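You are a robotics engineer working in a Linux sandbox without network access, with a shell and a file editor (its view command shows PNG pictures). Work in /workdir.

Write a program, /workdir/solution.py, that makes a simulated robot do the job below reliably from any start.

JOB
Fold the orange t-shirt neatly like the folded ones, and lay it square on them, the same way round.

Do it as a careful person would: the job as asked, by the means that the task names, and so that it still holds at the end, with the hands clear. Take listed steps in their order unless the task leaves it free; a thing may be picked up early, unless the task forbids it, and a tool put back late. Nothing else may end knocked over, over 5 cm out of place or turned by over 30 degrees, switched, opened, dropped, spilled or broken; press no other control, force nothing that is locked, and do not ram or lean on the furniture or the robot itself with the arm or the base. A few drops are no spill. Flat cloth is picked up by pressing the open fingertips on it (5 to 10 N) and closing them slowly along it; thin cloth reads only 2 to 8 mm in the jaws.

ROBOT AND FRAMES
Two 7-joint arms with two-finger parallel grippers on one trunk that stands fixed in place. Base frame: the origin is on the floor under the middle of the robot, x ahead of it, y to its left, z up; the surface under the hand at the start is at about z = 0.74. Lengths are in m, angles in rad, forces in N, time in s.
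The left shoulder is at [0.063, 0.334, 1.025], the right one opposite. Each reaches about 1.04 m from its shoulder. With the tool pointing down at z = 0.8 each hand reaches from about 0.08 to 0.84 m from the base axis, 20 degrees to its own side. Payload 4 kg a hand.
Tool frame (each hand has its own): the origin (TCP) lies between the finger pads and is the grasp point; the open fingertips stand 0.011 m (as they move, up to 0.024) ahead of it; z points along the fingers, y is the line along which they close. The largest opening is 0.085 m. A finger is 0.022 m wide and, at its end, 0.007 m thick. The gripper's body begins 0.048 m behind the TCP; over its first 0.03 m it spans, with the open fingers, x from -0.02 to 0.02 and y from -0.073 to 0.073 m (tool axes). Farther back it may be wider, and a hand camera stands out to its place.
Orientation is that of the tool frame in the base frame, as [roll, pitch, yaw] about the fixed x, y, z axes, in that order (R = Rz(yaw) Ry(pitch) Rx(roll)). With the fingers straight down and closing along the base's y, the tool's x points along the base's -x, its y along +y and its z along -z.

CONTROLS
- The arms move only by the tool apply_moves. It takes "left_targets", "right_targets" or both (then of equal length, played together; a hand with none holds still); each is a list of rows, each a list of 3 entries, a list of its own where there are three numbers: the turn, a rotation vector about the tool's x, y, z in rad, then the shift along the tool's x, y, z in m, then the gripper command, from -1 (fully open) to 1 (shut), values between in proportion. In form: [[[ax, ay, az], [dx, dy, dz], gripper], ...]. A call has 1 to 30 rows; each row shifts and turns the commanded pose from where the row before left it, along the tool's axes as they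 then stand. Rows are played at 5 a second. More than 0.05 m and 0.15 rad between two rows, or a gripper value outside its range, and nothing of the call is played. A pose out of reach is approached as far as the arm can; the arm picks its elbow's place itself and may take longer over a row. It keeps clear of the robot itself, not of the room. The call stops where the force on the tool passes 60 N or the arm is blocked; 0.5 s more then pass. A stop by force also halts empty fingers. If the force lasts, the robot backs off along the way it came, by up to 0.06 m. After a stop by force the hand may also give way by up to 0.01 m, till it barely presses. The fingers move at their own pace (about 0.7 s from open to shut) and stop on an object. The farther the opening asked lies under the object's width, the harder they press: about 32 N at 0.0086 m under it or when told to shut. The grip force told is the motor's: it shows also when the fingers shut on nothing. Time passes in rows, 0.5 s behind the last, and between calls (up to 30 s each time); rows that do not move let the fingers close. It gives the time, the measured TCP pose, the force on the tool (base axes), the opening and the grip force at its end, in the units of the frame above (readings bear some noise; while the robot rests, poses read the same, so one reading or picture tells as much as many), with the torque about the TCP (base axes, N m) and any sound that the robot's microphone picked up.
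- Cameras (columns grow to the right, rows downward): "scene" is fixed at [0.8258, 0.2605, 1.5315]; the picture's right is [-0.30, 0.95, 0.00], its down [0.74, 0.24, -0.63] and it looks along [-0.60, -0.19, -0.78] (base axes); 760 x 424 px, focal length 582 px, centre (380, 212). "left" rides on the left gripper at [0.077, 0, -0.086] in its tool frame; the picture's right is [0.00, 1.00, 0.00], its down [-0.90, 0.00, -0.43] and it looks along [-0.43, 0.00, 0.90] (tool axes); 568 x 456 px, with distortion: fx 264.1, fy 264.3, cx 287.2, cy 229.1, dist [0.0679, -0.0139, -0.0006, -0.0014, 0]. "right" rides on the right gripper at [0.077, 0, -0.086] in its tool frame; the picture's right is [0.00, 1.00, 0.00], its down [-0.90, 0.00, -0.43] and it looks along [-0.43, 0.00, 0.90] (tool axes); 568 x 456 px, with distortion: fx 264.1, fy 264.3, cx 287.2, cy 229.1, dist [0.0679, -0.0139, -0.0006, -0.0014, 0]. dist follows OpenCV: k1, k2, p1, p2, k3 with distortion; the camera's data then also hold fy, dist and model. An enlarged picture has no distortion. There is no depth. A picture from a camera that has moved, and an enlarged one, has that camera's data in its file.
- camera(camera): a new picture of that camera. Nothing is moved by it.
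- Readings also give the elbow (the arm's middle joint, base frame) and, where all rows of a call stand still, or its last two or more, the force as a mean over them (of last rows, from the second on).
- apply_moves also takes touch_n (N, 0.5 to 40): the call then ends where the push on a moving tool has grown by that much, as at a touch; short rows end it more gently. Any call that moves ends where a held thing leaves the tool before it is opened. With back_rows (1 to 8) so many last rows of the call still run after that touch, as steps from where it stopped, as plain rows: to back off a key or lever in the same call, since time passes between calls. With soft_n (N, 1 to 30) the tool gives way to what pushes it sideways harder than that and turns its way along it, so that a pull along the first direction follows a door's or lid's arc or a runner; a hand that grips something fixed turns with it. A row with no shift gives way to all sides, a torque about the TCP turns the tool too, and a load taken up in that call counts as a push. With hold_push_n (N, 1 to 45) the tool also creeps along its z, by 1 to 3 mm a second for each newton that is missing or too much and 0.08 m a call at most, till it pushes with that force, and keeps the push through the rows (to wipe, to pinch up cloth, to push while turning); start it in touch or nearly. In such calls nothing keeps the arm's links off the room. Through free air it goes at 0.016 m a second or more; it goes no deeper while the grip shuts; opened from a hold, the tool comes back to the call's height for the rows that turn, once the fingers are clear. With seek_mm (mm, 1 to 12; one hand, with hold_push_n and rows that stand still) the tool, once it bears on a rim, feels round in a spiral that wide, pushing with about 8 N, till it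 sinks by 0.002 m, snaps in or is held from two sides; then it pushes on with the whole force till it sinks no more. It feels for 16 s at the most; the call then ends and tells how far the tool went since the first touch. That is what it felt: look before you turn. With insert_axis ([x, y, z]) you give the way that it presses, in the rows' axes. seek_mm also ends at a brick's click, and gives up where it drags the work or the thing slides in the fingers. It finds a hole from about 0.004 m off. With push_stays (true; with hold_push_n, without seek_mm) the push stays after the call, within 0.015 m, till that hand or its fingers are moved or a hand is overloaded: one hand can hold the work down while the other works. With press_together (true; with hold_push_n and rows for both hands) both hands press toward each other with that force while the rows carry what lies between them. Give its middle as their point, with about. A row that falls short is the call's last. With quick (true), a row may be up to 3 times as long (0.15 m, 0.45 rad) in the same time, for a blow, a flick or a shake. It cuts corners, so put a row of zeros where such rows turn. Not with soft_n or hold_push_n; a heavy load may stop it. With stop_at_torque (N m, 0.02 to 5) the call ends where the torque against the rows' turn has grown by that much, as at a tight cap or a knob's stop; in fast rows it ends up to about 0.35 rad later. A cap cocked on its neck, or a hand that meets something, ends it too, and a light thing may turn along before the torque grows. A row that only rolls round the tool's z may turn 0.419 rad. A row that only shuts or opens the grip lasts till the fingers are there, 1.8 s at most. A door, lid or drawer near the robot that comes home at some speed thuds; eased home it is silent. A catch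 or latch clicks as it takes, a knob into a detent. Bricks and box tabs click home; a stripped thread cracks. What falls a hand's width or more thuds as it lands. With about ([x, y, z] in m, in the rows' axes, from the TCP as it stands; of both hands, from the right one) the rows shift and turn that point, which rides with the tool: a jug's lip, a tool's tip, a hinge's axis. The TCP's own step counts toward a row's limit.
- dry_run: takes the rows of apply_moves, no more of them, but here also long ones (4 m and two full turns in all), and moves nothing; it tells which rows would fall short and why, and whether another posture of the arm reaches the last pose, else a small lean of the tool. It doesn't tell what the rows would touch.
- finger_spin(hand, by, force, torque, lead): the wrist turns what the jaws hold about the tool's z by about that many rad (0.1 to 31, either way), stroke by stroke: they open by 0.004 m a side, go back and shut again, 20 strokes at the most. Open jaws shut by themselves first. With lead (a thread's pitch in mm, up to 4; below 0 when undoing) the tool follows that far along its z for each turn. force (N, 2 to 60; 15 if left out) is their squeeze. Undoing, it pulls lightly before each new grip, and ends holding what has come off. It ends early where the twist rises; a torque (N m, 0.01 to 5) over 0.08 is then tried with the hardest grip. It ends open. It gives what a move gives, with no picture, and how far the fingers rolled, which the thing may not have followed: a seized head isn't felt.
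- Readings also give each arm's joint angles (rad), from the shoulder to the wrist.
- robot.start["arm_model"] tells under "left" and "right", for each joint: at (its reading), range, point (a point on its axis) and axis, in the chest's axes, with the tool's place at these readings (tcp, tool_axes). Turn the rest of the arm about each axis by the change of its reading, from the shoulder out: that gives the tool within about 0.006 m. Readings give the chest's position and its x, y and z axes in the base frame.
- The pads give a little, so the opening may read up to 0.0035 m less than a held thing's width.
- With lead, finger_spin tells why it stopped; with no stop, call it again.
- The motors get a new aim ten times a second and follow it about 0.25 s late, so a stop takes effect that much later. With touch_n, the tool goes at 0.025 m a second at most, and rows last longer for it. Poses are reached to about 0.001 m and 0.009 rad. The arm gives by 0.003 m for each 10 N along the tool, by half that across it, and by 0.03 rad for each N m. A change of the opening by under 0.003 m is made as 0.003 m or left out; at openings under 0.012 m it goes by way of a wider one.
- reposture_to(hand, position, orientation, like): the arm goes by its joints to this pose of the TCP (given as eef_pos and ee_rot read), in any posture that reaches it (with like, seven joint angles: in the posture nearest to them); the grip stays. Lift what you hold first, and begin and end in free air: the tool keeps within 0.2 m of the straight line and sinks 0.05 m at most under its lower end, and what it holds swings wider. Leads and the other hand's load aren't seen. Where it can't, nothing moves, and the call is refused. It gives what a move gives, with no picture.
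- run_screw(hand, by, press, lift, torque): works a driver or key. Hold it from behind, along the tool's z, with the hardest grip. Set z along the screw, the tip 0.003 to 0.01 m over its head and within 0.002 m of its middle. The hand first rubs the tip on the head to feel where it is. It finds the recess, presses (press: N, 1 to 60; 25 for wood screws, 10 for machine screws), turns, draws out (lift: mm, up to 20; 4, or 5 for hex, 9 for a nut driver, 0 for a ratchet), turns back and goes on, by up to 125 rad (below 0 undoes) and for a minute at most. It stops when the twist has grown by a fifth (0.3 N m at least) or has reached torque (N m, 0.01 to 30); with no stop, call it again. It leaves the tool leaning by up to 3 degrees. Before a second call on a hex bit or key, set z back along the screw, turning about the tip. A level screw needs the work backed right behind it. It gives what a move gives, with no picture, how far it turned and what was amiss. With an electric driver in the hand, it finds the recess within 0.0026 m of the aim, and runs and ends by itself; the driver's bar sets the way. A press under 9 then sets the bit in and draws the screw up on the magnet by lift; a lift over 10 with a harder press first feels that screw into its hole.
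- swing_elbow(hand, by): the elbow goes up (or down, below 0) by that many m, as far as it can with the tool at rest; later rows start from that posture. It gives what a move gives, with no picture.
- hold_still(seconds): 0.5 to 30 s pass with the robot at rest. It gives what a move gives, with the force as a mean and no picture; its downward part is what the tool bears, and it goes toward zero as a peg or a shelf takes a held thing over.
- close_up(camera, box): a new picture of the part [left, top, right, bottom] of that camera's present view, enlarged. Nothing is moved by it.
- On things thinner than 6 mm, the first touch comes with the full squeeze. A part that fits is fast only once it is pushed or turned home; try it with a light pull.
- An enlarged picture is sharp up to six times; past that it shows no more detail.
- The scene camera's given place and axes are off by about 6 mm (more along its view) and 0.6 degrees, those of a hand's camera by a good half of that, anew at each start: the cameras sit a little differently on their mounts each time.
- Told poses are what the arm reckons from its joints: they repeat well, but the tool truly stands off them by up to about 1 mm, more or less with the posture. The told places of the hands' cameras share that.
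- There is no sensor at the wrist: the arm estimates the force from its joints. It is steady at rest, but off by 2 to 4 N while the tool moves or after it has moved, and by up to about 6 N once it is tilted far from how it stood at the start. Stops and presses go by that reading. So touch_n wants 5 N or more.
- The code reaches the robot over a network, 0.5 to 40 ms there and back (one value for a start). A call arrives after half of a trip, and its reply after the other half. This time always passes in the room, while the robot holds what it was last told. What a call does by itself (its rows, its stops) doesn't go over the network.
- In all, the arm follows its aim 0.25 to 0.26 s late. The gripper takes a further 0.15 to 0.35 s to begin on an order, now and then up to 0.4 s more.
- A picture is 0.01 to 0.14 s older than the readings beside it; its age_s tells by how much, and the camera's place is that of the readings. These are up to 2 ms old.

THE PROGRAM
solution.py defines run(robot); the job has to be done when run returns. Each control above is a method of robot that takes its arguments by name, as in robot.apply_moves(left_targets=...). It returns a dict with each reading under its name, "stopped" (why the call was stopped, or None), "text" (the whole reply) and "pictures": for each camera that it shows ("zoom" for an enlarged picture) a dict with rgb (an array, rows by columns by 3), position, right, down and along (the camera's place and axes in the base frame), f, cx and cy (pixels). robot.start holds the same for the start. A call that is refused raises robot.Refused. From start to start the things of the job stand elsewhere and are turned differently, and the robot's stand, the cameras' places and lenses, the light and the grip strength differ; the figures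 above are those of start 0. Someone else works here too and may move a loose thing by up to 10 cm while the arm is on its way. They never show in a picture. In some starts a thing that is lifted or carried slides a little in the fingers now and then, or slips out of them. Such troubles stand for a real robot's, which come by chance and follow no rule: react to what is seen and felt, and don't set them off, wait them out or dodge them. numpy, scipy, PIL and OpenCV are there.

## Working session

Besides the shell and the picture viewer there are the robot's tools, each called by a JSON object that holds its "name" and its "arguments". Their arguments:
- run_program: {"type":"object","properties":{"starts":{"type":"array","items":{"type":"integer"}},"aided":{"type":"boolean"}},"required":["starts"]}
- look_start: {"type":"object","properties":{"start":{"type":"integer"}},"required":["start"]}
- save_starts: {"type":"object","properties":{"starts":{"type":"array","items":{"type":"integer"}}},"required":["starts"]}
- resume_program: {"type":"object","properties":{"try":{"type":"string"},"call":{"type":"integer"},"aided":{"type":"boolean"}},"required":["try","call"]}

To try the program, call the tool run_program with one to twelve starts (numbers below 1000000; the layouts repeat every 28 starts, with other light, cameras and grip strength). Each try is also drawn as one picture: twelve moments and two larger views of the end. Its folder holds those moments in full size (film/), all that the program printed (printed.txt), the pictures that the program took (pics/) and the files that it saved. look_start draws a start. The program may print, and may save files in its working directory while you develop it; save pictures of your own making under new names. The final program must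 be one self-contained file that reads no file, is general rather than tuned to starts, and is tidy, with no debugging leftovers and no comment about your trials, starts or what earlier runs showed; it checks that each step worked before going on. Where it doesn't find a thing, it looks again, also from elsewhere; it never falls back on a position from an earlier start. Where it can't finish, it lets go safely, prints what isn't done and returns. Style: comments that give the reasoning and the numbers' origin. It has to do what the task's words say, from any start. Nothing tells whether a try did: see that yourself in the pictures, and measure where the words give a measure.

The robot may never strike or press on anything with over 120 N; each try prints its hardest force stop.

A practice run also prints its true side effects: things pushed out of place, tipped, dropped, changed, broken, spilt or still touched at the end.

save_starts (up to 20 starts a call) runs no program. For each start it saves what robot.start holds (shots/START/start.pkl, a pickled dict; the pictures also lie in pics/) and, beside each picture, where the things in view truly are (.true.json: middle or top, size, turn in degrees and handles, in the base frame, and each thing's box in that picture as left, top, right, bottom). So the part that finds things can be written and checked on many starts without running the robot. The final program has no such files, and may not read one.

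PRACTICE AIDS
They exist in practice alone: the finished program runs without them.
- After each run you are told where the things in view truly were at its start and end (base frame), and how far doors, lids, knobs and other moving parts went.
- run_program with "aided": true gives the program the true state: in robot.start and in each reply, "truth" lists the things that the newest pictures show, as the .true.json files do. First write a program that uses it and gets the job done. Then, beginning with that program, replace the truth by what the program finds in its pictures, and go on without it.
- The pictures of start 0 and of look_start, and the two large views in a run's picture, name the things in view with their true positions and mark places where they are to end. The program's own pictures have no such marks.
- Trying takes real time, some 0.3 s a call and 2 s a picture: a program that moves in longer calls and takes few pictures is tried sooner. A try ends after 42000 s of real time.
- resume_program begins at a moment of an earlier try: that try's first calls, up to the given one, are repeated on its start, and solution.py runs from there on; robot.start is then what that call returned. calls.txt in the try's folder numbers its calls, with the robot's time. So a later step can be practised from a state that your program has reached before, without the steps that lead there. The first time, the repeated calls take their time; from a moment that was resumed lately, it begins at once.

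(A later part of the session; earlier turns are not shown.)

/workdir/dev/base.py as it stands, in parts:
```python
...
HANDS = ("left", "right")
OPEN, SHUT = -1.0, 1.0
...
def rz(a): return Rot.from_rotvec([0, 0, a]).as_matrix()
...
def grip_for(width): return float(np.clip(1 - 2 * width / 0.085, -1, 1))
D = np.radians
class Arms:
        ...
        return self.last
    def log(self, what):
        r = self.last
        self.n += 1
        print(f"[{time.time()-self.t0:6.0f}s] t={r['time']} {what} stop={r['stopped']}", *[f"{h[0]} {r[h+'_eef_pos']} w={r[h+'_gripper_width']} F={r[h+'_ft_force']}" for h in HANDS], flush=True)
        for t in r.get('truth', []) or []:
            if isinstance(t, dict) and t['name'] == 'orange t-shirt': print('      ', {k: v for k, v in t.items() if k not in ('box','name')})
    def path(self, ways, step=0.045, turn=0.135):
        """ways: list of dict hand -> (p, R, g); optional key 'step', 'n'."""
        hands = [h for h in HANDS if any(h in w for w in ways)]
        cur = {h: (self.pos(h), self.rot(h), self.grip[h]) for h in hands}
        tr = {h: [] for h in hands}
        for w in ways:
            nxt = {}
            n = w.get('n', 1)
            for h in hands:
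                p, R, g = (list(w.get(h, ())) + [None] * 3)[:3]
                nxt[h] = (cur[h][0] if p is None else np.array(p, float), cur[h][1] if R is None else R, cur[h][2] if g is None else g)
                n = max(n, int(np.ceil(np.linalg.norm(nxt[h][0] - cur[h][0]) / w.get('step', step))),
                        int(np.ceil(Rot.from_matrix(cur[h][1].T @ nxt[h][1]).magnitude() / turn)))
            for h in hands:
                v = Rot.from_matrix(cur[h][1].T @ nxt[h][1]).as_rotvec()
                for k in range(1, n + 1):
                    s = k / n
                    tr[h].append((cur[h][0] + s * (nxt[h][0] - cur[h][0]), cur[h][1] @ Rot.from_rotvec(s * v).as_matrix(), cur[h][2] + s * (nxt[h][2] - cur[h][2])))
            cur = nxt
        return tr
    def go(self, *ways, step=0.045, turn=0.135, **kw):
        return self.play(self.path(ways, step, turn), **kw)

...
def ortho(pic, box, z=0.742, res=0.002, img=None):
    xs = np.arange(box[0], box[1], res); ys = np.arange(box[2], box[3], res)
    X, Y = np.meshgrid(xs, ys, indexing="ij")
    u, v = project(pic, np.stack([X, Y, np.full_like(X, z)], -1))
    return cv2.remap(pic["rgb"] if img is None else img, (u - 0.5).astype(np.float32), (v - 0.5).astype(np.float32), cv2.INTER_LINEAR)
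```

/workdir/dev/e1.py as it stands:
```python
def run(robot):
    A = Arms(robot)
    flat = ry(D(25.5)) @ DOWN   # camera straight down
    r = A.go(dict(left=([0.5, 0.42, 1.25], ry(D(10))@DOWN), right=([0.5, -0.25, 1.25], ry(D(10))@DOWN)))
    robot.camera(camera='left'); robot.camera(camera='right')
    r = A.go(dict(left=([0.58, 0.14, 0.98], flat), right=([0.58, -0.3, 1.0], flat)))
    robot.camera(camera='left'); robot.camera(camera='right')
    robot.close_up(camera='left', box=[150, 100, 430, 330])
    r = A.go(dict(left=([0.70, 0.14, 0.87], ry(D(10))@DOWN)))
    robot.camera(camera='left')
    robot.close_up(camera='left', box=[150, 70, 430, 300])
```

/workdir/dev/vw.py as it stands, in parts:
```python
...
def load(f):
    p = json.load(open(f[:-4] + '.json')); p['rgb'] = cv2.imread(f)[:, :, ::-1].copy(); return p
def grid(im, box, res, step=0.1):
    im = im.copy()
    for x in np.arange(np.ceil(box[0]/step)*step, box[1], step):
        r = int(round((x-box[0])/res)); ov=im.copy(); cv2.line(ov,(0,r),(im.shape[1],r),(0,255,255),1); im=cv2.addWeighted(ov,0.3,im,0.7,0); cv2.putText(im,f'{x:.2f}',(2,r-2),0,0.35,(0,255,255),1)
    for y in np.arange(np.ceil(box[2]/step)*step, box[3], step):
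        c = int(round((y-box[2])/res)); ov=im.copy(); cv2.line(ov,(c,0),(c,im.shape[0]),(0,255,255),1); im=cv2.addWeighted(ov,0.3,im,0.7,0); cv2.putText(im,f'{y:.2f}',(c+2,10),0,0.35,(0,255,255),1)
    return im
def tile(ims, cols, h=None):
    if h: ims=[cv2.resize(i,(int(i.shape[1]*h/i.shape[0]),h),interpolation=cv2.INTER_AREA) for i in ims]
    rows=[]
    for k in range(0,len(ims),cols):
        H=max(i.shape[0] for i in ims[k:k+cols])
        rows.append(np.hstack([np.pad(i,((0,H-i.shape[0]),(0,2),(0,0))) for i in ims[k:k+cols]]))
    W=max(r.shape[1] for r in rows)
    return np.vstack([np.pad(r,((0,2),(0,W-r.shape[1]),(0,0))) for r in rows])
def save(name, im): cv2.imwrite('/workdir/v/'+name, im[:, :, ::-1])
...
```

{"name": "run_program", "arguments": {"starts": [0,11,15,26], "aided": true}}

```text
start 0: the program ran to its end; ended at 7 s after 10 calls; force stops 0; side effects: none; picture: runs/005_start0/film.png
truly, at the start (base frame, m): orange t-shirt middle [0.511, 0.134, 0.764], its own corners (two of the hem, then the upper outer ends) [[0.356, 0.224, 0.742], [0.297, 0.131, 0.755], [0.569, -0.054, 0.741], [0.439, 0.22, 0.775]], the middle of its top edge [0.665, 0.137, 0.742], 27% lying open; folded orange t-shirt middle [0.544, -0.301, 0.769], turned -88.0 degrees; folded orange t-shirt middle [0.55, -0.307, 0.749], turned -91.0 degrees
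truly, at the end (base frame, m): orange t-shirt middle [0.511, 0.134, 0.764], its own corners (two of the hem, then the upper outer ends) [[0.356, 0.224, 0.742], [0.297, 0.131, 0.755], [0.569, -0.054, 0.741], [0.439, 0.22, 0.775]], the middle of its top edge [0.665, 0.137, 0.742], 27% lying open; folded orange t-shirt middle [0.544, -0.301, 0.769], turned -88.0 degrees; folded orange t-shirt middle [0.55, -0.307, 0.749], turned -91.0 degrees
[     9s] t=2.8 move stop=None l [0.4953, 0.4148, 1.1992] w=0.0852 F=[-0.7, 0.9, -0.7] r [0.5074, -0.2171, 1.1935] w=0.0852 F=[-0.3, -0.5, 0.4]
       {'centre': [0.511, 0.134, 0.764], 'corners': [[0.683, 0.21, 0.743], [0.442, 0.31, 0.742], [0.287, 0.091, 0.746], [0.616, -0.07, 0.743]], 'top_z': 0.823, 'own_corners': [[0.356, 0.224, 0.742], [0.297, 0.131, 0.755], [0.569, -0.054, 0.741], [0.439, 0.22, 0.775]], 'lies_open': 0.27, 'neck': [0.665, 0.137, 0.742]}
[    17s] t=5.0 move stop=None l [0.559, 0.2074, 1.0325] w=0.0852 F=[-1.1, 0.6, 0.8] r [0.5639, -0.282, 1.0423] w=0.0852 F=[0.4, -2.8, 1.2]
       {'centre': [0.511, 0.134, 0.764], 'corners': [[0.683, 0.21, 0.743], [0.442, 0.31, 0.742], [0.287, 0.091, 0.746], [0.616, -0.07, 0.743]], 'top_z': 0.823, 'own_corners': [[0.356, 0.224, 0.742], [0.297, 0.131, 0.755], [0.569, -0.054, 0.741], [0.439, 0.22, 0.775]], 'lies_open': 0.27, 'neck': [0.665, 0.137, 0.742]}
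[    24s] t=6.8 move stop=None l [0.6452, 0.1657, 0.9301] w=0.0852 F=[-0.7, 0.7, -0.4] r [0.5638, -0.2817, 1.0427] w=0.0852 F=[0.0, -2.1, 1.0]
       {'centre': [0.511, 0.134, 0.764], 'corners': [[0.683, 0.21, 0.743], [0.442, 0.31, 0.742], [0.287, 0.091, 0.746], [0.616, -0.07, 0.743]], 'top_z': 0.823, 'own_corners': [[0.356, 0.224, 0.742], [0.297, 0.131, 0.755], [0.569, -0.054, 0.741], [0.439, 0.22, 0.775]], 'lies_open': 0.27, 'neck': [0.665, 0.137, 0.742]}

start 11: the program ran to its end; ended at 7 s after 10 calls; force stops 0; side effects: none; picture: runs/005_start11/film.png
truly, at the start (base frame, m): orange t-shirt middle [0.61, 0.335, 0.764], its own corners (two of the hem, then the upper outer ends) [[0.457, 0.43, 0.742], [0.395, 0.339, 0.755], [0.661, 0.145, 0.741], [0.54, 0.424, 0.775]], the middle of its top edge [0.764, 0.332, 0.742], 27% lying open; folded orange t-shirt middle [0.615, -0.103, 0.769], turned -99.0 degrees; folded orange t-shirt middle [0.618, -0.113, 0.749], turned -101.0 degrees
truly, at the end (base frame, m): orange t-shirt middle [0.61, 0.335, 0.764], its own corners (two of the hem, then the upper outer ends) [[0.457, 0.43, 0.742], [0.395, 0.339, 0.755], [0.661, 0.145, 0.741], [0.54, 0.424, 0.775]], the middle of its top edge [0.764, 0.332, 0.742], 27% lying open; folded orange t-shirt middle [0.615, -0.103, 0.769], turned -99.0 degrees; folded orange t-shirt middle [0.618, -0.113, 0.749], turned -101.0 degrees
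[     9s] t=2.4 move stop=None l [0.4663, 0.4351, 1.2133] w=0.0853 F=[1.2, 0.2, 0.8] r [0.4747, -0.1898, 1.1949] w=0.0853 F=[0.8, 2.4, 1.1]
       {'centre': [0.61, 0.335, 0.764], 'corners': [[0.784, 0.405, 0.743], [0.546, 0.513, 0.742], [0.384, 0.299, 0.746], [0.708, 0.128, 0.743]], 'top_z': 0.823, 'own_corners': [[0.457, 0.43, 0.742], [0.395, 0.339, 0.755], [0.661, 0.145, 0.741], [0.54, 0.424, 0.775]], 'lies_open': 0.27, 'neck': [0.764, 0.332, 0.742]}
[    19s] t=5.3 move stop=None l [0.5572, 0.1986, 1.0245] w=0.0853 F=[0.9, -0.6, 1.2] r [0.5683, -0.2882, 1.0232] w=0.0853 F=[1.0, -0.7, 0.0]
       {'centre': [0.61, 0.335, 0.764], 'corners': [[0.784, 0.405, 0.743], [0.546, 0.513, 0.742], [0.384, 0.299, 0.746], [0.708, 0.128, 0.743]], 'top_z': 0.823, 'own_corners': [[0.457, 0.43, 0.742], [0.395, 0.339, 0.755], [0.661, 0.145, 0.741], [0.54, 0.424, 0.775]], 'lies_open': 0.27, 'neck': [0.764, 0.332, 0.742]}
[    26s] t=7.1 move stop=None l [0.6411, 0.1638, 0.9317] w=0.0853 F=[0.5, -1.4, -0.3] r [0.5682, -0.2884, 1.0231] w=0.0853 F=[0.7, -0.3, 0.3]
       {'centre': [0.61, 0.335, 0.764], 'corners': [[0.784, 0.405, 0.743], [0.546, 0.513, 0.742], [0.384, 0.299, 0.746], [0.708, 0.128, 0.743]], 'top_z': 0.823, 'own_corners': [[0.457, 0.43, 0.742], [0.395, 0.339, 0.755], [0.661, 0.145, 0.741], [0.54, 0.424, 0.775]], 'lies_open': 0.27, 'neck': [0.764, 0.332, 0.742]}

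start 15: the program ran to its end; ended at 7 s after 10 calls; force stops 0; side effects: none; picture: runs/005_start15/film.png
truly, at the start (base frame, m): orange t-shirt middle [0.57, 0.497, 0.764], its own corners (two of the hem, then the upper outer ends) [[0.425, 0.603, 0.742], [0.356, 0.517, 0.755], [0.607, 0.304, 0.741], [0.507, 0.591, 0.775]], the middle of its top edge [0.724, 0.483, 0.742], 27% lying open; folded orange t-shirt middle [0.604, 0.052, 0.769], turned -80.0 degrees; folded orange t-shirt middle [0.609, 0.053, 0.749], turned -83.0 degrees
truly, at the end (base frame, m): orange t-shirt middle [0.57, 0.497, 0.764], its own corners (two of the hem, then the upper outer ends) [[0.425, 0.603, 0.742], [0.356, 0.517, 0.755], [0.607, 0.304, 0.741], [0.507, 0.591, 0.775]], the middle of its top edge [0.724, 0.483, 0.742], 27% lying open; folded orange t-shirt middle [0.604, 0.052, 0.769], turned -80.0 degrees; folded orange t-shirt middle [0.609, 0.053, 0.749], turned -83.0 degrees
[     8s] t=2.7 move stop=None l [0.4745, 0.4481, 1.2128] w=0.0851 F=[3.0, -1.1, -0.3] r [0.4689, -0.1771, 1.2088] w=0.0851 F=[0.3, -0.9, -0.3]
       {'centre': [0.57, 0.497, 0.764], 'corners': [[0.748, 0.554, 0.743], [0.519, 0.679, 0.742], [0.342, 0.478, 0.746], [0.653, 0.283, 0.743]], 'top_z': 0.824, 'own_corners': [[0.425, 0.603, 0.742], [0.356, 0.517, 0.755], [0.607, 0.304, 0.741], [0.507, 0.591, 0.775]], 'lies_open': 0.27, 'neck': [0.724, 0.483, 0.742]}
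[    18s] t=5.5 move stop=None l [0.5565, 0.2009, 1.0213] w=0.0851 F=[1.3, 1.0, -1.0] r [0.5667, -0.2857, 1.0234] w=0.0851 F=[0.4, -1.2, -1.4]
       {'centre': [0.57, 0.497, 0.764], 'corners': [[0.748, 0.554, 0.743], [0.519, 0.679, 0.742], [0.342, 0.478, 0.746], [0.653, 0.283, 0.743]], 'top_z': 0.824, 'own_corners': [[0.425, 0.603, 0.742], [0.356, 0.517, 0.755], [0.607, 0.304, 0.741], [0.507, 0.591, 0.775]], 'lies_open': 0.27, 'neck': [0.724, 0.483, 0.742]}
[    24s] t=7.3 move stop=None l [0.647, 0.1626, 0.9223] w=0.0851 F=[0.2, 0.6, -0.8] r [0.5666, -0.2858, 1.0234] w=0.0851 F=[0.0, -0.5, -1.1]
       {'centre': [0.57, 0.497, 0.764], 'corners': [[0.748, 0.554, 0.743], [0.519, 0.679, 0.742], [0.342, 0.478, 0.746], [0.653, 0.283, 0.743]], 'top_z': 0.824, 'own_corners': [[0.425, 0.603, 0.742], [0.356, 0.517, 0.755], [0.607, 0.304, 0.741], [0.507, 0.591, 0.775]], 'lies_open': 0.27, 'neck': [0.724, 0.483, 0.742]}

start 26: the program ran to its end; ended at 7 s after 10 calls; force stops 0; side effects: none; picture: runs/005_start26/film.png
truly, at the start (base frame, m): orange t-shirt middle [0.592, -0.063, 0.764], its own corners (two of the hem, then the upper outer ends) [[0.449, 0.046, 0.742], [0.379, -0.038, 0.755], [0.625, -0.256, 0.741], [0.531, 0.032, 0.775]], the middle of its top edge [0.745, -0.08, 0.742], 27% lying open; folded orange t-shirt middle [0.567, -0.469, 0.769], turned -91.0 degrees
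truly, at the end (base frame, m): orange t-shirt middle [0.592, -0.063, 0.764], its own corners (two of the hem, then the upper outer ends) [[0.449, 0.046, 0.742], [0.379, -0.038, 0.755], [0.625, -0.256, 0.741], [0.531, 0.032, 0.775]], the middle of its top edge [0.745, -0.08, 0.742], 27% lying open; folded orange t-shirt middle [0.567, -0.469, 0.769], turned -91.0 degrees; folded orange t-shirt middle [0.573, -0.479, 0.749], turned -93.0 degrees
[     6s] t=2.0 move stop=None l [0.4828, 0.3527, 1.2063] w=0.0851 F=[-1.4, 0.7, 0.7] r [0.4742, -0.2388, 1.2069] w=0.0851 F=[0.1, -1.2, -2.9]
       {'centre': [0.592, -0.063, 0.764], 'corners': [[0.772, -0.009, 0.743], [0.546, 0.12, 0.742], [0.364, -0.077, 0.746], [0.67, -0.278, 0.743]], 'top_z': 0.823, 'own_corners': [[0.449, 0.046, 0.742], [0.379, -0.038, 0.755], [0.625, -0.256, 0.741], [0.531, 0.032, 0.775]], 'lies_open': 0.27, 'neck': [0.745, -0.08, 0.742]}
[    16s] t=5.1 move stop=None l [0.5782, 0.1457, 0.9827] w=0.0851 F=[-2.7, 2.3, 0.3] r [0.5806, -0.2995, 1.0003] w=0.0851 F=[0.6, -0.3, -2.0]
       {'centre': [0.592, -0.063, 0.764], 'corners': [[0.772, -0.009, 0.743], [0.546, 0.12, 0.742], [0.364, -0.077, 0.746], [0.67, -0.278, 0.743]], 'top_z': 0.823, 'own_corners': [[0.449, 0.046, 0.742], [0.379, -0.038, 0.755], [0.625, -0.256, 0.741], [0.531, 0.032, 0.775]], 'lies_open': 0.27, 'neck': [0.745, -0.08, 0.742]}
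[    24s] t=7.3 move stop=None l [0.7011, 0.1403, 0.8712] w=0.0851 F=[-0.5, -0.1, 1.9] r [0.5805, -0.2993, 1.0004] w=0.0851 F=[0.8, -0.7, -1.9]
       {'centre': [0.592, -0.063, 0.764], 'corners': [[0.772, -0.009, 0.743], [0.546, 0.12, 0.742], [0.364, -0.077, 0.746], [0.67, -0.278, 0.743]], 'top_z': 0.823, 'own_corners': [[0.449, 0.046, 0.742], [0.379, -0.038, 0.755], [0.625, -0.256, 0.741], [0.531, 0.032, 0.775]], 'lies_open': 0.27, 'neck': [0.745, -0.08, 0.742]}
```

```bash
cd /workdir; ls runs; tail -n 3 runs/*start26/printed.txt | cut -c1-200
```

```text
002_start1
004_start0
005_start0
005_start11
005_start15
005_start26
       {'centre': [0.592, -0.063, 0.764], 'corners': [[0.772, -0.009, 0.743], [0.546, 0.12, 0.742], [0.364, -0.077, 0.746], [0.67, -0.278, 0.743]], 'top_z': 0.823, 'own_corners': [[0.449, 0.046, 0.742
[    24s] t=7.3 move stop=None l [0.7011, 0.1403, 0.8712] w=0.0851 F=[-0.5, -0.1, 1.9] r [0.5805, -0.2993, 1.0004] w=0.0851 F=[0.8, -0.7, -1.9]
       {'centre': [0.592, -0.063, 0.764], 'corners': [[0.772, -0.009, 0.743], [0.546, 0.12, 0.742], [0.364, -0.077, 0.746], [0.67, -0.278, 0.743]], 'top_z': 0.823, 'own_corners': [[0.449, 0.046, 0.742
```

```bash
cd /workdir; python3 - <<'E'
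import re
s=open('dev/base.py').read()
a=s.index("    def log(self, what):"); b=s.index("    def path(self")
s=s[:a]+'''    def log(self, what):
        r = self.last
        self.n += 1
        with open('log.txt', 'a') as f:
            extra = [l for l in r['text'].split('\\n') if not l.startswith(('time', 'left', 'right', 'chest'))]
            print(f"[{time.time()-self.t0:5.0f}s] t={r['time']} {what} stop={r['stopped']}", *[f"{h[0]} {np.round(r[h+'_eef_pos'],3).tolist()} w={r[h+'_gripper_width']} F={r[h+'_ft_force']}" for h in HANDS], extra, file=f)
            print('       J', *[np.round(r[h+'_joint angles'],2).tolist() for h in HANDS], file=f)
            for t in r.get('truth', []) or []:
                if isinstance(t, dict) and t['name'] == 'orange t-shirt': print('       T', {k: v for k, v in t.items() if k in ('own_corners','neck','lies_open')}, file=f)
'''+s[b:]
open('dev/base.py','w').write(s)
E
cat dev/base.py dev/e1.py > solution.py
```

```text
(no output)
```

{"name": "run_program", "arguments": {"starts": [0]}}

```text
start 0: the program ran to its end; ended at 7 s after 10 calls; force stops 0; side effects: none; picture: runs/006_start0/film.png
truly, at the start (base frame, m): orange t-shirt middle [0.511, 0.134, 0.764], its own corners (two of the hem, then the upper outer ends) [[0.356, 0.224, 0.742], [0.297, 0.131, 0.755], [0.569, -0.054, 0.741], [0.439, 0.22, 0.775]], the middle of its top edge [0.665, 0.137, 0.742], 27% lying open; folded orange t-shirt middle [0.544, -0.301, 0.769], turned -88.0 degrees; folded orange t-shirt middle [0.55, -0.307, 0.749], turned -91.0 degrees
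truly, at the end (base frame, m): orange t-shirt middle [0.511, 0.134, 0.764], its own corners (two of the hem, then the upper outer ends) [[0.356, 0.224, 0.742], [0.297, 0.131, 0.755], [0.569, -0.054, 0.741], [0.439, 0.22, 0.775]], the middle of its top edge [0.665, 0.137, 0.742], 27% lying open; folded orange t-shirt middle [0.544, -0.301, 0.769], turned -88.0 degrees; folded orange t-shirt middle [0.55, -0.307, 0.749], turned -91.0 degrees
```

```bash
cd /workdir; ls runs/006*; cat runs/006*/log.txt; python3 dev/vw.py 006 1 3 400
```

```text
calls.txt
film
film.png
log.txt
pics
printed.txt
solution.py
[    8s] t=2.8 move stop=None l [0.496, 0.415, 1.199] w=0.0852 F=[0.0, 0.0, -0.2] r [0.507, -0.217, 1.193] w=0.0852 F=[-0.3, -0.5, 0.2] []
       J [-0.0, 0.47, 0.39, 0.78, -0.14, 2.05, -2.83] [0.14, 0.52, -0.22, 0.7, 0.07, 2.05, 2.84]
[   16s] t=5.2 move stop=None l [0.559, 0.203, 1.027] w=0.0852 F=[-0.9, 0.0, 1.2] r [0.572, -0.292, 1.022] w=0.0852 F=[0.4, -2.3, 2.2] []
       J [0.47, 0.89, 0.85, 0.75, -0.6, 2.05, -3.06] [0.0, 0.88, -0.2, 0.66, 0.1, 2.01, 3.0]
[   22s] t=6.9 move stop=None l [0.642, 0.166, 0.932] w=0.0852 F=[-0.7, 0.0, -0.5] r [0.572, -0.292, 1.022] w=0.0852 F=[0.4, -2.6, 1.8] []
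       J [0.51, 1.21, 1.44, 0.56, -1.25, 2.05, -3.06] [0.0, 0.88, -0.2, 0.66, 0.1, 2.01, 3.01]
```

View /workdir/v/p.jpg

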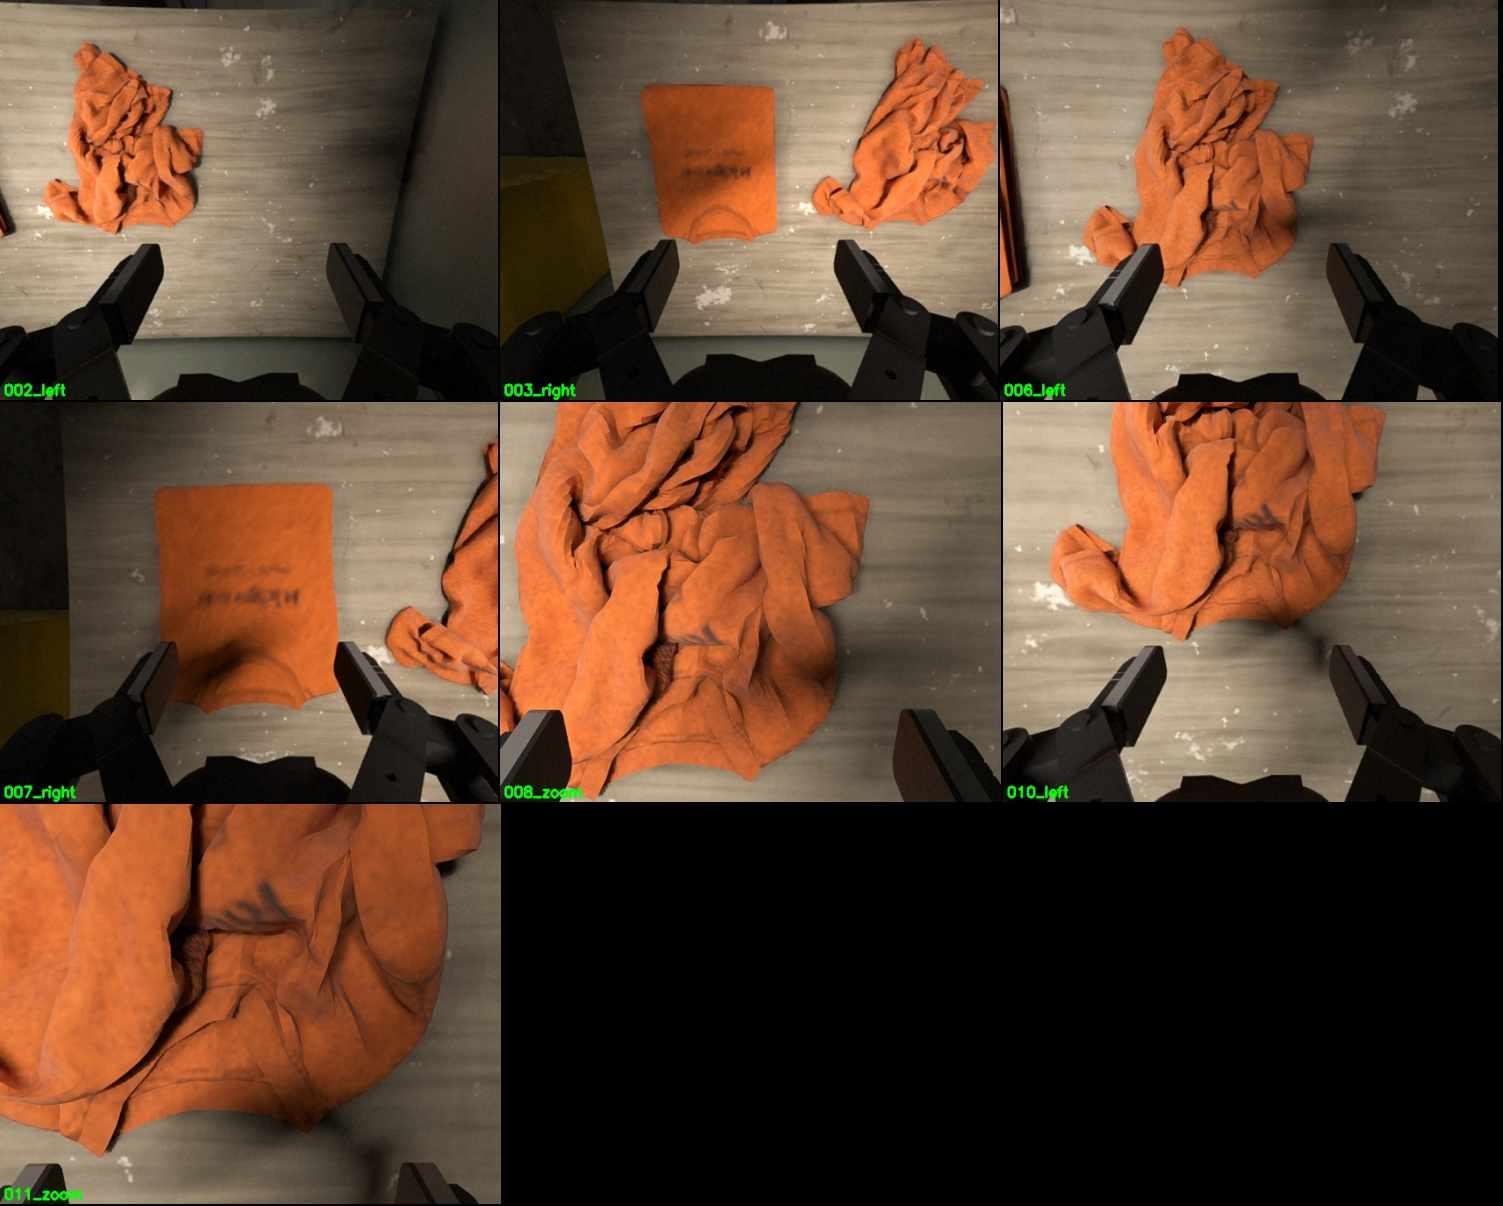

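```bash
cd /workdir; cat > /tmp/a.py <<'E'
import sys; sys.path.insert(0,'/workdir/dev')
from vw import *
box=(0.1,1.15,-0.9,1.3); res=0.003
ims=[]
for r in ['005_start0','005_start11','005_start15','005_start26']:
    a=ortho(load(f'runs/{r}/pics/002_left.png'),box,res=res); b=ortho(load(f'runs/{r}/pics/003_right.png'),box,res=res)
    c=int((0.0+0.9)/res); a[:,:c]=b[:,:c]
    ims.append(grid((255*(a/255.)**0.6).astype(np.uint8),box,res))
save('p.jpg',tile(ims,2))
E
python3 /tmp/a.py
```

```text
(no output)
```

View /workdir/v/p.jpg

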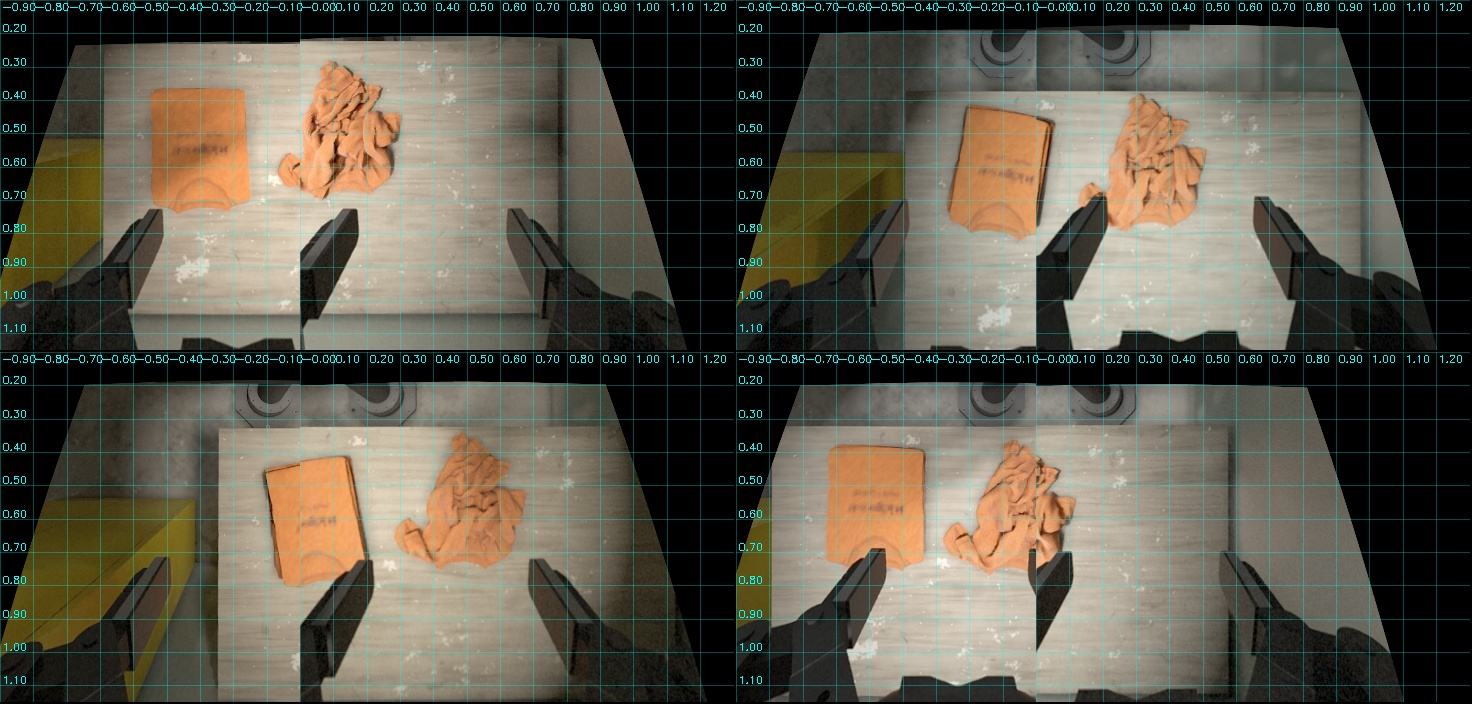

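```bash
cd /workdir; cat > /tmp/a.py <<'E'
import sys; sys.path.insert(0,'/workdir/dev')
from vw import *
box=(0.25,0.75,-0.12,0.38); res=0.0006
a=ortho(load(f'runs/006_start0/pics/006_left.png'),box,res=res,z=0.745)
b=ortho(load(f'runs/006_start0/pics/010_left.png'),box,res=res,z=0.745)
save('p.jpg',tile([grid(a,box,res,0.05),grid(b,box,res,0.05)],2))
for s in range(28):
    d=pickle.load(open(f'shots/{s}/start.pkl','rb'))
    print(s,d['left_joint angles'],d['right_joint angles'],np.round(d['left_eef_pos'],2),np.round(d['right_eef_pos'],2))
E
python3 /tmp/a.py
```

```text
0 [0.628, 0.483, 1.218, 1.592, -0.461, 1.391, -2.505] [0.124, 0.59, -0.562, 1.236, 0.305, 1.4, 2.482] [0.48 0.4  1.03] [ 0.53 -0.11  1.02]
1 [-0.642, 0.476, -1.166, 1.552, 0.442, 1.405, 2.585] [0.222, 0.356, -0.433, 1.367, 0.147, 1.452, 2.494] [0.47 0.28 1.04] [ 0.45 -0.11  1.07]
2 [-0.44, 0.325, -0.792, 1.422, 0.227, 1.491, 2.798] [0.155, 0.407, -0.565, 1.419, 0.216, 1.379, 2.414] [0.47 0.28 1.09] [ 0.45 -0.1   1.04]
3 [-0.478, 0.66, -1.258, 1.499, 0.628, 1.438, 2.342] [0.171, 0.372, -0.513, 1.395, 0.183, 1.421, 2.459] [0.49 0.23 1.01] [ 0.45 -0.11  1.06]
4 [2.36, -0.796, 1.405, 1.58, 0.789, 1.682, 2.229] [0.284, 0.374, -0.4, 1.243, 0.143, 1.553, 2.477] [0.46 0.28 1.05] [ 0.45 -0.09  1.1 ]
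5 [-0.272, 0.408, -0.693, 1.525, 0.267, 1.302, 2.691] [-0.07, 0.332, -0.707, 1.513, 0.216, 1.377, 2.491] [0.49 0.24 1.02] [ 0.43 -0.15  1.06]
6 [0.562, 0.452, 0.976, 1.398, -0.372, 1.484, -2.745] [0.117, 0.394, -0.602, 1.412, 0.223, 1.405, 2.423] [0.52 0.35 1.06] [ 0.45 -0.11  1.05]
7 [-0.274, 0.393, -0.707, 1.456, 0.257, 1.386, 2.698] [-0.117, 0.55, -0.754, 1.393, 0.377, 1.344, 2.496] [0.49 0.24 1.05] [ 0.52 -0.17  1.01]
8 [-0.517, 0.278, -0.792, 1.466, 0.199, 1.48, 2.868] [0.735, 0.265, 0.0, 1.388, 0.0, 1.489, 2.407] [0.45 0.3  1.09] [ 0.37 -0.04  1.1 ]
9 [0.534, 0.476, 0.915, 1.477, -0.379, 1.374, -2.742] [0.147, 0.607, -0.576, 1.185, 0.319, 1.435, 2.459] [0.52 0.35 1.02] [ 0.53 -0.1   1.02]
10 [-0.031, 0.333, -0.663, 1.52, 0.208, 1.36, 2.492] [-0.173, 0.302, -0.794, 1.473, 0.215, 1.457, 2.519] [0.44 0.15 1.05] [ 0.43 -0.17  1.08]
11 [-0.138, 0.044, 0.368, 1.649, -0.016, 1.454, -2.634] [0.855, 0.494, -0.04, 1.443, 0.021, 1.206, 2.243] [0.36 0.48 1.1 ] [0.37 0.05 0.97]
12 [-0.173, 0.374, -0.874, 1.522, 0.29, 1.382, 2.421] [-0.208, 0.517, -0.852, 1.34, 0.382, 1.452, 2.52] [0.43 0.15 1.05] [ 0.51 -0.19  1.05]
13 [-0.145, 0.333, -0.435, 1.555, 0.145, 1.285, 2.833] [-0.239, 0.55, -0.883, 1.429, 0.426, 1.36, 2.482] [0.48 0.26 1.03] [ 0.51 -0.19  1.01]
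14 [0.216, 0.365, -0.447, 1.384, 0.157, 1.426, 2.482] [-0.705, 0.614, -1.429, 1.527, 0.609, 1.525, 2.417] [0.45 0.11 1.07] [ 0.47 -0.28  1.05]
15 [-0.182, 0.202, 0.497, 1.555, -0.098, 1.408, -2.456] [0.913, 0.445, 0.045, 1.164, -0.021, 1.532, 2.271] [0.39 0.54 1.08] [0.37 0.06 1.08]
16 [-0.232, 0.557, -0.89, 1.419, 0.433, 1.37, 2.473] [-0.377, 0.515, -1.007, 1.422, 0.433, 1.438, 2.517] [0.51 0.19 1.02] [ 0.49 -0.22  1.05]
17 [-0.157, 0.316, -0.442, 1.504, 0.136, 1.353, 2.845] [0.239, 0.421, -0.48, 1.408, 0.195, 1.363, 2.421] [0.48 0.26 1.05] [ 0.45 -0.09  1.04]
18 [-0.026, 0.328, -0.656, 1.503, 0.201, 1.379, 2.498] [-0.763, 0.525, -1.403, 1.454, 0.517, 1.587, 2.536] [0.43 0.15 1.06] [ 0.46 -0.3   1.09]
19 [-0.314, 0.468, 0.483, 1.309, -0.213, 1.415, -2.354] [0.909, 0.524, -0.003, 1.389, 0.002, 1.227, 2.229] [0.46 0.61 1.04] [0.37 0.07 0.97]
20 [0.087, 0.543, -0.501, 1.337, 0.258, 1.325, 2.55] [-0.7, 0.597, -1.414, 1.506, 0.59, 1.534, 2.436] [0.52 0.14 1.  ] [ 0.47 -0.28  1.06]
21 [0.243, 0.387, -0.424, 1.45, 0.162, 1.337, 2.466] [-0.599, 0.597, -1.34, 1.456, 0.579, 1.538, 2.423] [0.45 0.1  1.03] [ 0.48 -0.26  1.06]
22 [-0.232, 0.567, -0.895, 1.431, 0.442, 1.353, 2.464] [-0.653, 0.464, -1.492, 1.522, 0.463, 1.578, 2.314] [0.51 0.19 1.01] [ 0.41 -0.21  1.1 ]
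23 [-0.37, 0.531, -0.951, 1.536, 0.443, 1.302, 2.512] [-0.115, 0.335, -0.764, 1.51, 0.232, 1.391, 2.477] [0.49 0.23 1.  ] [ 0.43 -0.16  1.06]
24 [0.497, 0.431, 0.908, 1.543, -0.346, 1.335, -2.693] [0.668, 0.311, -0.106, 1.546, 0.033, 1.286, 2.365] [0.5  0.38 1.02] [ 0.37 -0.04  1.03]
25 [-0.862, 0.698, -1.693, 1.534, 0.696, 1.677, 2.363] [0.257, 0.417, -0.459, 1.401, 0.185, 1.365, 2.423] [0.44 0.32 1.08] [ 0.45 -0.09  1.04]
26 [-0.059, 0.325, -0.709, 1.454, 0.213, 1.44, 2.492] [-0.593, 0.354, -1.285, 1.529, 0.342, 1.511, 2.447] [0.43 0.15 1.08] [ 0.41 -0.21  1.1 ]
27 [0.665, 0.4, 1.169, 1.529, -0.368, 1.456, -2.623] [0.632, 0.26, -0.127, 1.405, 0.033, 1.478, 2.382] [0.47 0.38 1.06] [ 0.37 -0.05  1.09]
```

View /workdir/v/p.jpg

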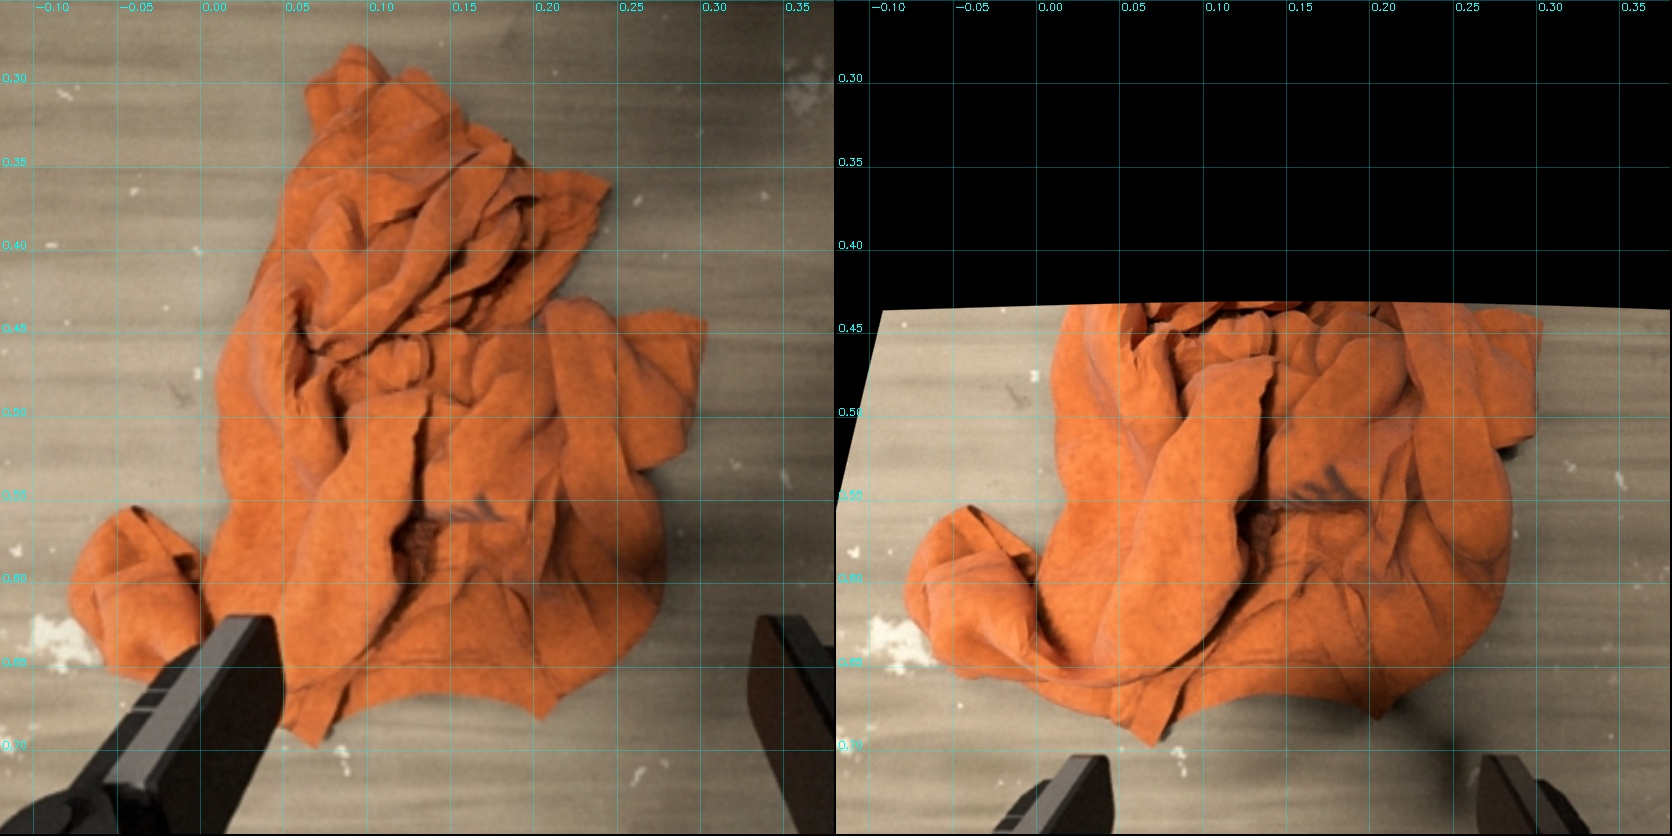

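```bash
cd /workdir; cat >> dev/base.py <<'E'

def tool(yaw, lean=0.0, toward=0.0):
    """degrees. yaw: azimuth of the camera side; lean of the fingers from straight down toward an azimuth."""
    b = D(toward)
    return Rot.from_rotvec(D(lean) * np.array([np.sin(b), -np.cos(b), 0])).as_matrix() @ rz(D(yaw)) @ np.diag([1.0, -1, -1])

def turn_matrix(axis, a):
    x, y, z = axis
    K = np.array([[0, -z, y], [z, 0, -x], [-y, x, 0]])
    return np.eye(3) + np.sin(a) * K + (1 - np.cos(a)) * K @ K

class Kin:
    def __init__(self, start, h):
        m = start["arm_model"][h]
        self.h = h
        self.at = np.array(m["at"]); self.axis = np.array(m["axis"]); self.axis /= np.linalg.norm(self.axis, axis=1)[:, None]
        c = np.array(start["chest position"])
        self.point = np.array(m["point"]) + c; self.tcp = np.array(m["tcp"]) + c
        self.R = Rot.from_matrix(np.array(m["tool_axes"]).T).as_matrix()
        self.lim = np.array(m["range"])
        self.shoulder = self.point[1]
    def fk(self, q):
        R, t = np.eye(3), np.zeros(3)
        ax, pt = [], []
        for a, p, d in zip(self.axis, self.point, np.asarray(q) - self.at):
            ax.append(R @ a); pt.append(R @ p + t)
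            M = turn_matrix(a, d)
            t = t + R @ (p - M @ p); R = R @ M
        return R @ self.tcp + t, R @ self.R, np.array(ax), np.array(pt)
    def ik(self, p, R, q0=None, margin=0.05, iters=80):
        if q0 is None:
            az = np.arctan2(*(np.asarray(p) - self.shoulder)[1::-1])
            s = -1 if self.h == "left" else 1
            q0 = np.array([s * az, 0.6, 0, 1.3, 0, 1.0, 0])
            S = self.fk(q0)[1]
            q0[6] = -s * np.arctan2(R[:, 0] @ S[:, 1], R[:, 0] @ S[:, 0])
        q = np.array(q0, float)
        for _ in range(iters):
            c, S, ax, pt = self.fk(q)
            e = np.r_[p - c, 0.3 * Rot.from_matrix(R @ S.T).as_rotvec()]
            if np.linalg.norm(e) < 3e-4: break
            J = np.r_[np.cross(ax, c - pt).T, 0.3 * ax.T]
            free = np.ones(7)
            for _ in range(2):
                Jf = J * free
                dq = Jf.T @ np.linalg.solve(Jf @ Jf.T + 4e-4 * np.eye(6), e)
                free = free * ~(((q >= self.lim[:, 1] - margin) & (dq > 0)) | ((q <= self.lim[:, 0] + margin) & (dq < 0)))
            q = np.clip(q + dq * min(1, 0.3 / (np.abs(dq).max() + 1e-9)), self.lim[:, 0] + margin, self.lim[:, 1] - margin)
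        return q, float(np.linalg.norm(e))

def repost(A, h, p, R):
    q, e = Kin(A.robot.start if 'arm_model' in A.robot.start else MODEL, h).ik(np.array(p, float), R)
    A.last = A.robot.reposture_to(hand=h, position=list(map(float, p)), orientation=Rot.from_matrix(R).as_euler("xyz").tolist(), like=q.tolist())
    A.log('repost %s %s %.4f' % (h, np.round(q, 2), e))
E
python3 - <<'E'
import pickle
d=pickle.load(open('/workdir/shots/0/start.pkl','rb'))
open('/workdir/dev/base.py','a').write("\nMODEL = "+repr({'arm_model':d['arm_model'],'chest position':d['chest position']})+"\n")
E
cat > /tmp/a.py <<'E'
import sys; sys.path.insert(0,'/workdir/dev')
from vw import *
for h in HANDS:
    K=Kin(MODEL,h)
    for s in (4,15):
        d=pickle.load(open(f'shots/{s}/start.pkl','rb'))
        print(np.round(K.fk(d[h+'_joint angles'])[0]-d[h+'_eef_pos'],4))
    for yaw in (0,90,-90): print(h,yaw,[np.round(x,3) for x in K.ik(np.array([0.55,0.1,0.8]),tool(yaw))])
K=Kin(MODEL,'left')
print('max horizontal reach from shoulder by height and lean')
for z in (0.76,0.9,1.0,1.1,1.2,1.3,1.4,1.5,1.6,1.7):
    row=[]
    for lean in (0,15,30,45,60,75,90):
        ok=[r for r in np.arange(0.1,1.1,0.02) if K.ik(np.array([0.063+r,0.334,z]),tool(0,lean),iters=40)[1]<0.002]
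        row.append('%.2f-%.2f'%(min(ok),max(ok)) if ok else '    -    ')
    print(z,*row)
E
python3 /tmp/a.py
cat > dev/e1.py <<'E'
def shots(robot, *cams):
    for c in cams or ('left','right','scene'): robot.camera(camera=c)
def run(robot):
    A = Arms(robot)
    repost(A, 'left', [0.6, 0.35, 1.0], tool(90))
    repost(A, 'right', [0.6, -0.15, 1.0], tool(-90))
    g = grip_for(0.05)
    L, R = np.array([0.652, 0.24, 0.80]), np.array([0.672, 0.02, 0.80])
    A.go(dict(left=(L+[0,0,0.1], None, g), right=(R+[0,0,0.1], None, g)), dict(left=(L,), right=(R,)))
    shots(robot)
    A.go(dict(left=(L-[0,0,0.06],)), touch_n=6, step=0.01)
    A.go(dict(right=(R-[0,0,0.06],)), touch_n=6, step=0.01)
    shots(robot)
    A.go(dict(left=(None,None,SHUT), right=(None,None,SHUT), n=10), dict(n=2), hold_push_n=7)
    shots(robot)
    A.go(dict(left=(L+[0,0,0.1],), right=(R+[0,0,0.1],)))
    shots(robot)
    A.go(dict(left=([0.55,0.25,1.2],tool(90,45,0)), right=([0.55,0.01,1.2],tool(-90,45,0))), dict(left=([0.6,0.25,1.5],tool(90,80,0)), right=([0.6,0.01,1.5],tool(-90,80,0))))
    shots(robot)
E
cat dev/base.py dev/e1.py > solution.py
```

```text
[ 0.0001  0.0003 -0.    ]
[ 0.     -0.0001  0.    ]
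left 0 [array([ 4.360e-01,  8.070e-01, -1.000e-03,  1.479e+00,  1.000e-03,
        8.550e-01, -4.380e-01]), np.float64(0.0)]
left 90 [array([ 0.438,  0.807,  0.003,  1.479, -0.003,  0.855, -2.005]), np.float64(0.0)]
left -90 [array([ 0.438,  0.807,  0.003,  1.478, -0.003,  0.856,  1.136]), np.float64(0.0)]
[ 0.0002 -0.0001 -0.0003]
[-0.0003  0.0004  0.    ]
right 0 [array([ 0.721,  1.044,  0.007,  0.941, -0.007,  1.156, -0.715]), np.float64(0.0)]
right 90 [array([ 0.723,  1.044,  0.014,  0.941, -0.013,  1.156,  0.859]), np.float64(0.0)]
right -90 [array([ 0.723,  1.044,  0.014,  0.942, -0.013,  1.155, -2.282]), np.float64(0.0)]
max horizontal reach from shoulder by height and lean
0.76 0.26-0.72 0.34-0.80 0.42-0.88 0.48-0.94 0.50-0.98 0.48-1.00 0.24-0.98
0.9 0.18-0.70 0.26-0.78 0.38-0.86 0.46-0.94 0.52-1.00 0.56-1.02 0.54-1.02
1.0 0.10-0.66 0.10-0.76 0.24-0.84 0.40-0.92 0.48-0.98 0.54-1.02 0.56-1.04
1.1 0.10-0.62 0.10-0.70 0.10-0.80 0.10-0.88 0.10-0.96 0.50-1.00 0.56-1.02
1.2 0.10-0.50 0.10-0.64 0.10-0.74 0.10-0.82 0.10-0.92 0.10-0.98 0.10-1.02
1.3     -     0.14-0.50 0.10-0.64 0.10-0.76 0.10-0.86 0.10-0.94 0.10-0.98
1.4     -         -     0.18-0.50 0.10-0.64 0.10-0.76 0.10-0.86 0.10-0.94
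1.5     -         -         -     0.20-0.46 0.10-0.64 0.10-0.78 0.10-0.86
1.6     -         -         -         -     0.24-0.36 0.10-0.62 0.10-0.76
1.7     -         -         -         -         -         -     0.10-0.60
```

{"name": "run_program", "arguments": {"starts": [0], "aided": true}}

```text
start 0: the program ran to its end; ended at 39 s after 23 calls; force stops 0; side effects: crew tee is still touched; picture: runs/007_start0/film.png
truly, at the start (base frame, m): orange t-shirt middle [0.511, 0.134, 0.764], its own corners (two of the hem, then the upper outer ends) [[0.356, 0.224, 0.742], [0.297, 0.131, 0.755], [0.569, -0.054, 0.741], [0.439, 0.22, 0.775]], the middle of its top edge [0.665, 0.137, 0.742], 27% lying open; folded orange t-shirt middle [0.544, -0.301, 0.769], turned -88.0 degrees; folded orange t-shirt middle [0.55, -0.307, 0.749], turned -91.0 degrees
truly, at the end (base frame, m): orange t-shirt middle [0.636, 0.248, 1.14], its own corners (two of the hem, then the upper outer ends) [[0.73, 0.272, 0.854], [0.652, 0.217, 0.76], [0.549, 0.254, 1.042], [0.658, 0.273, 1.252]], the middle of its top edge [0.596, 0.245, 1.416], 8% lying open
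```

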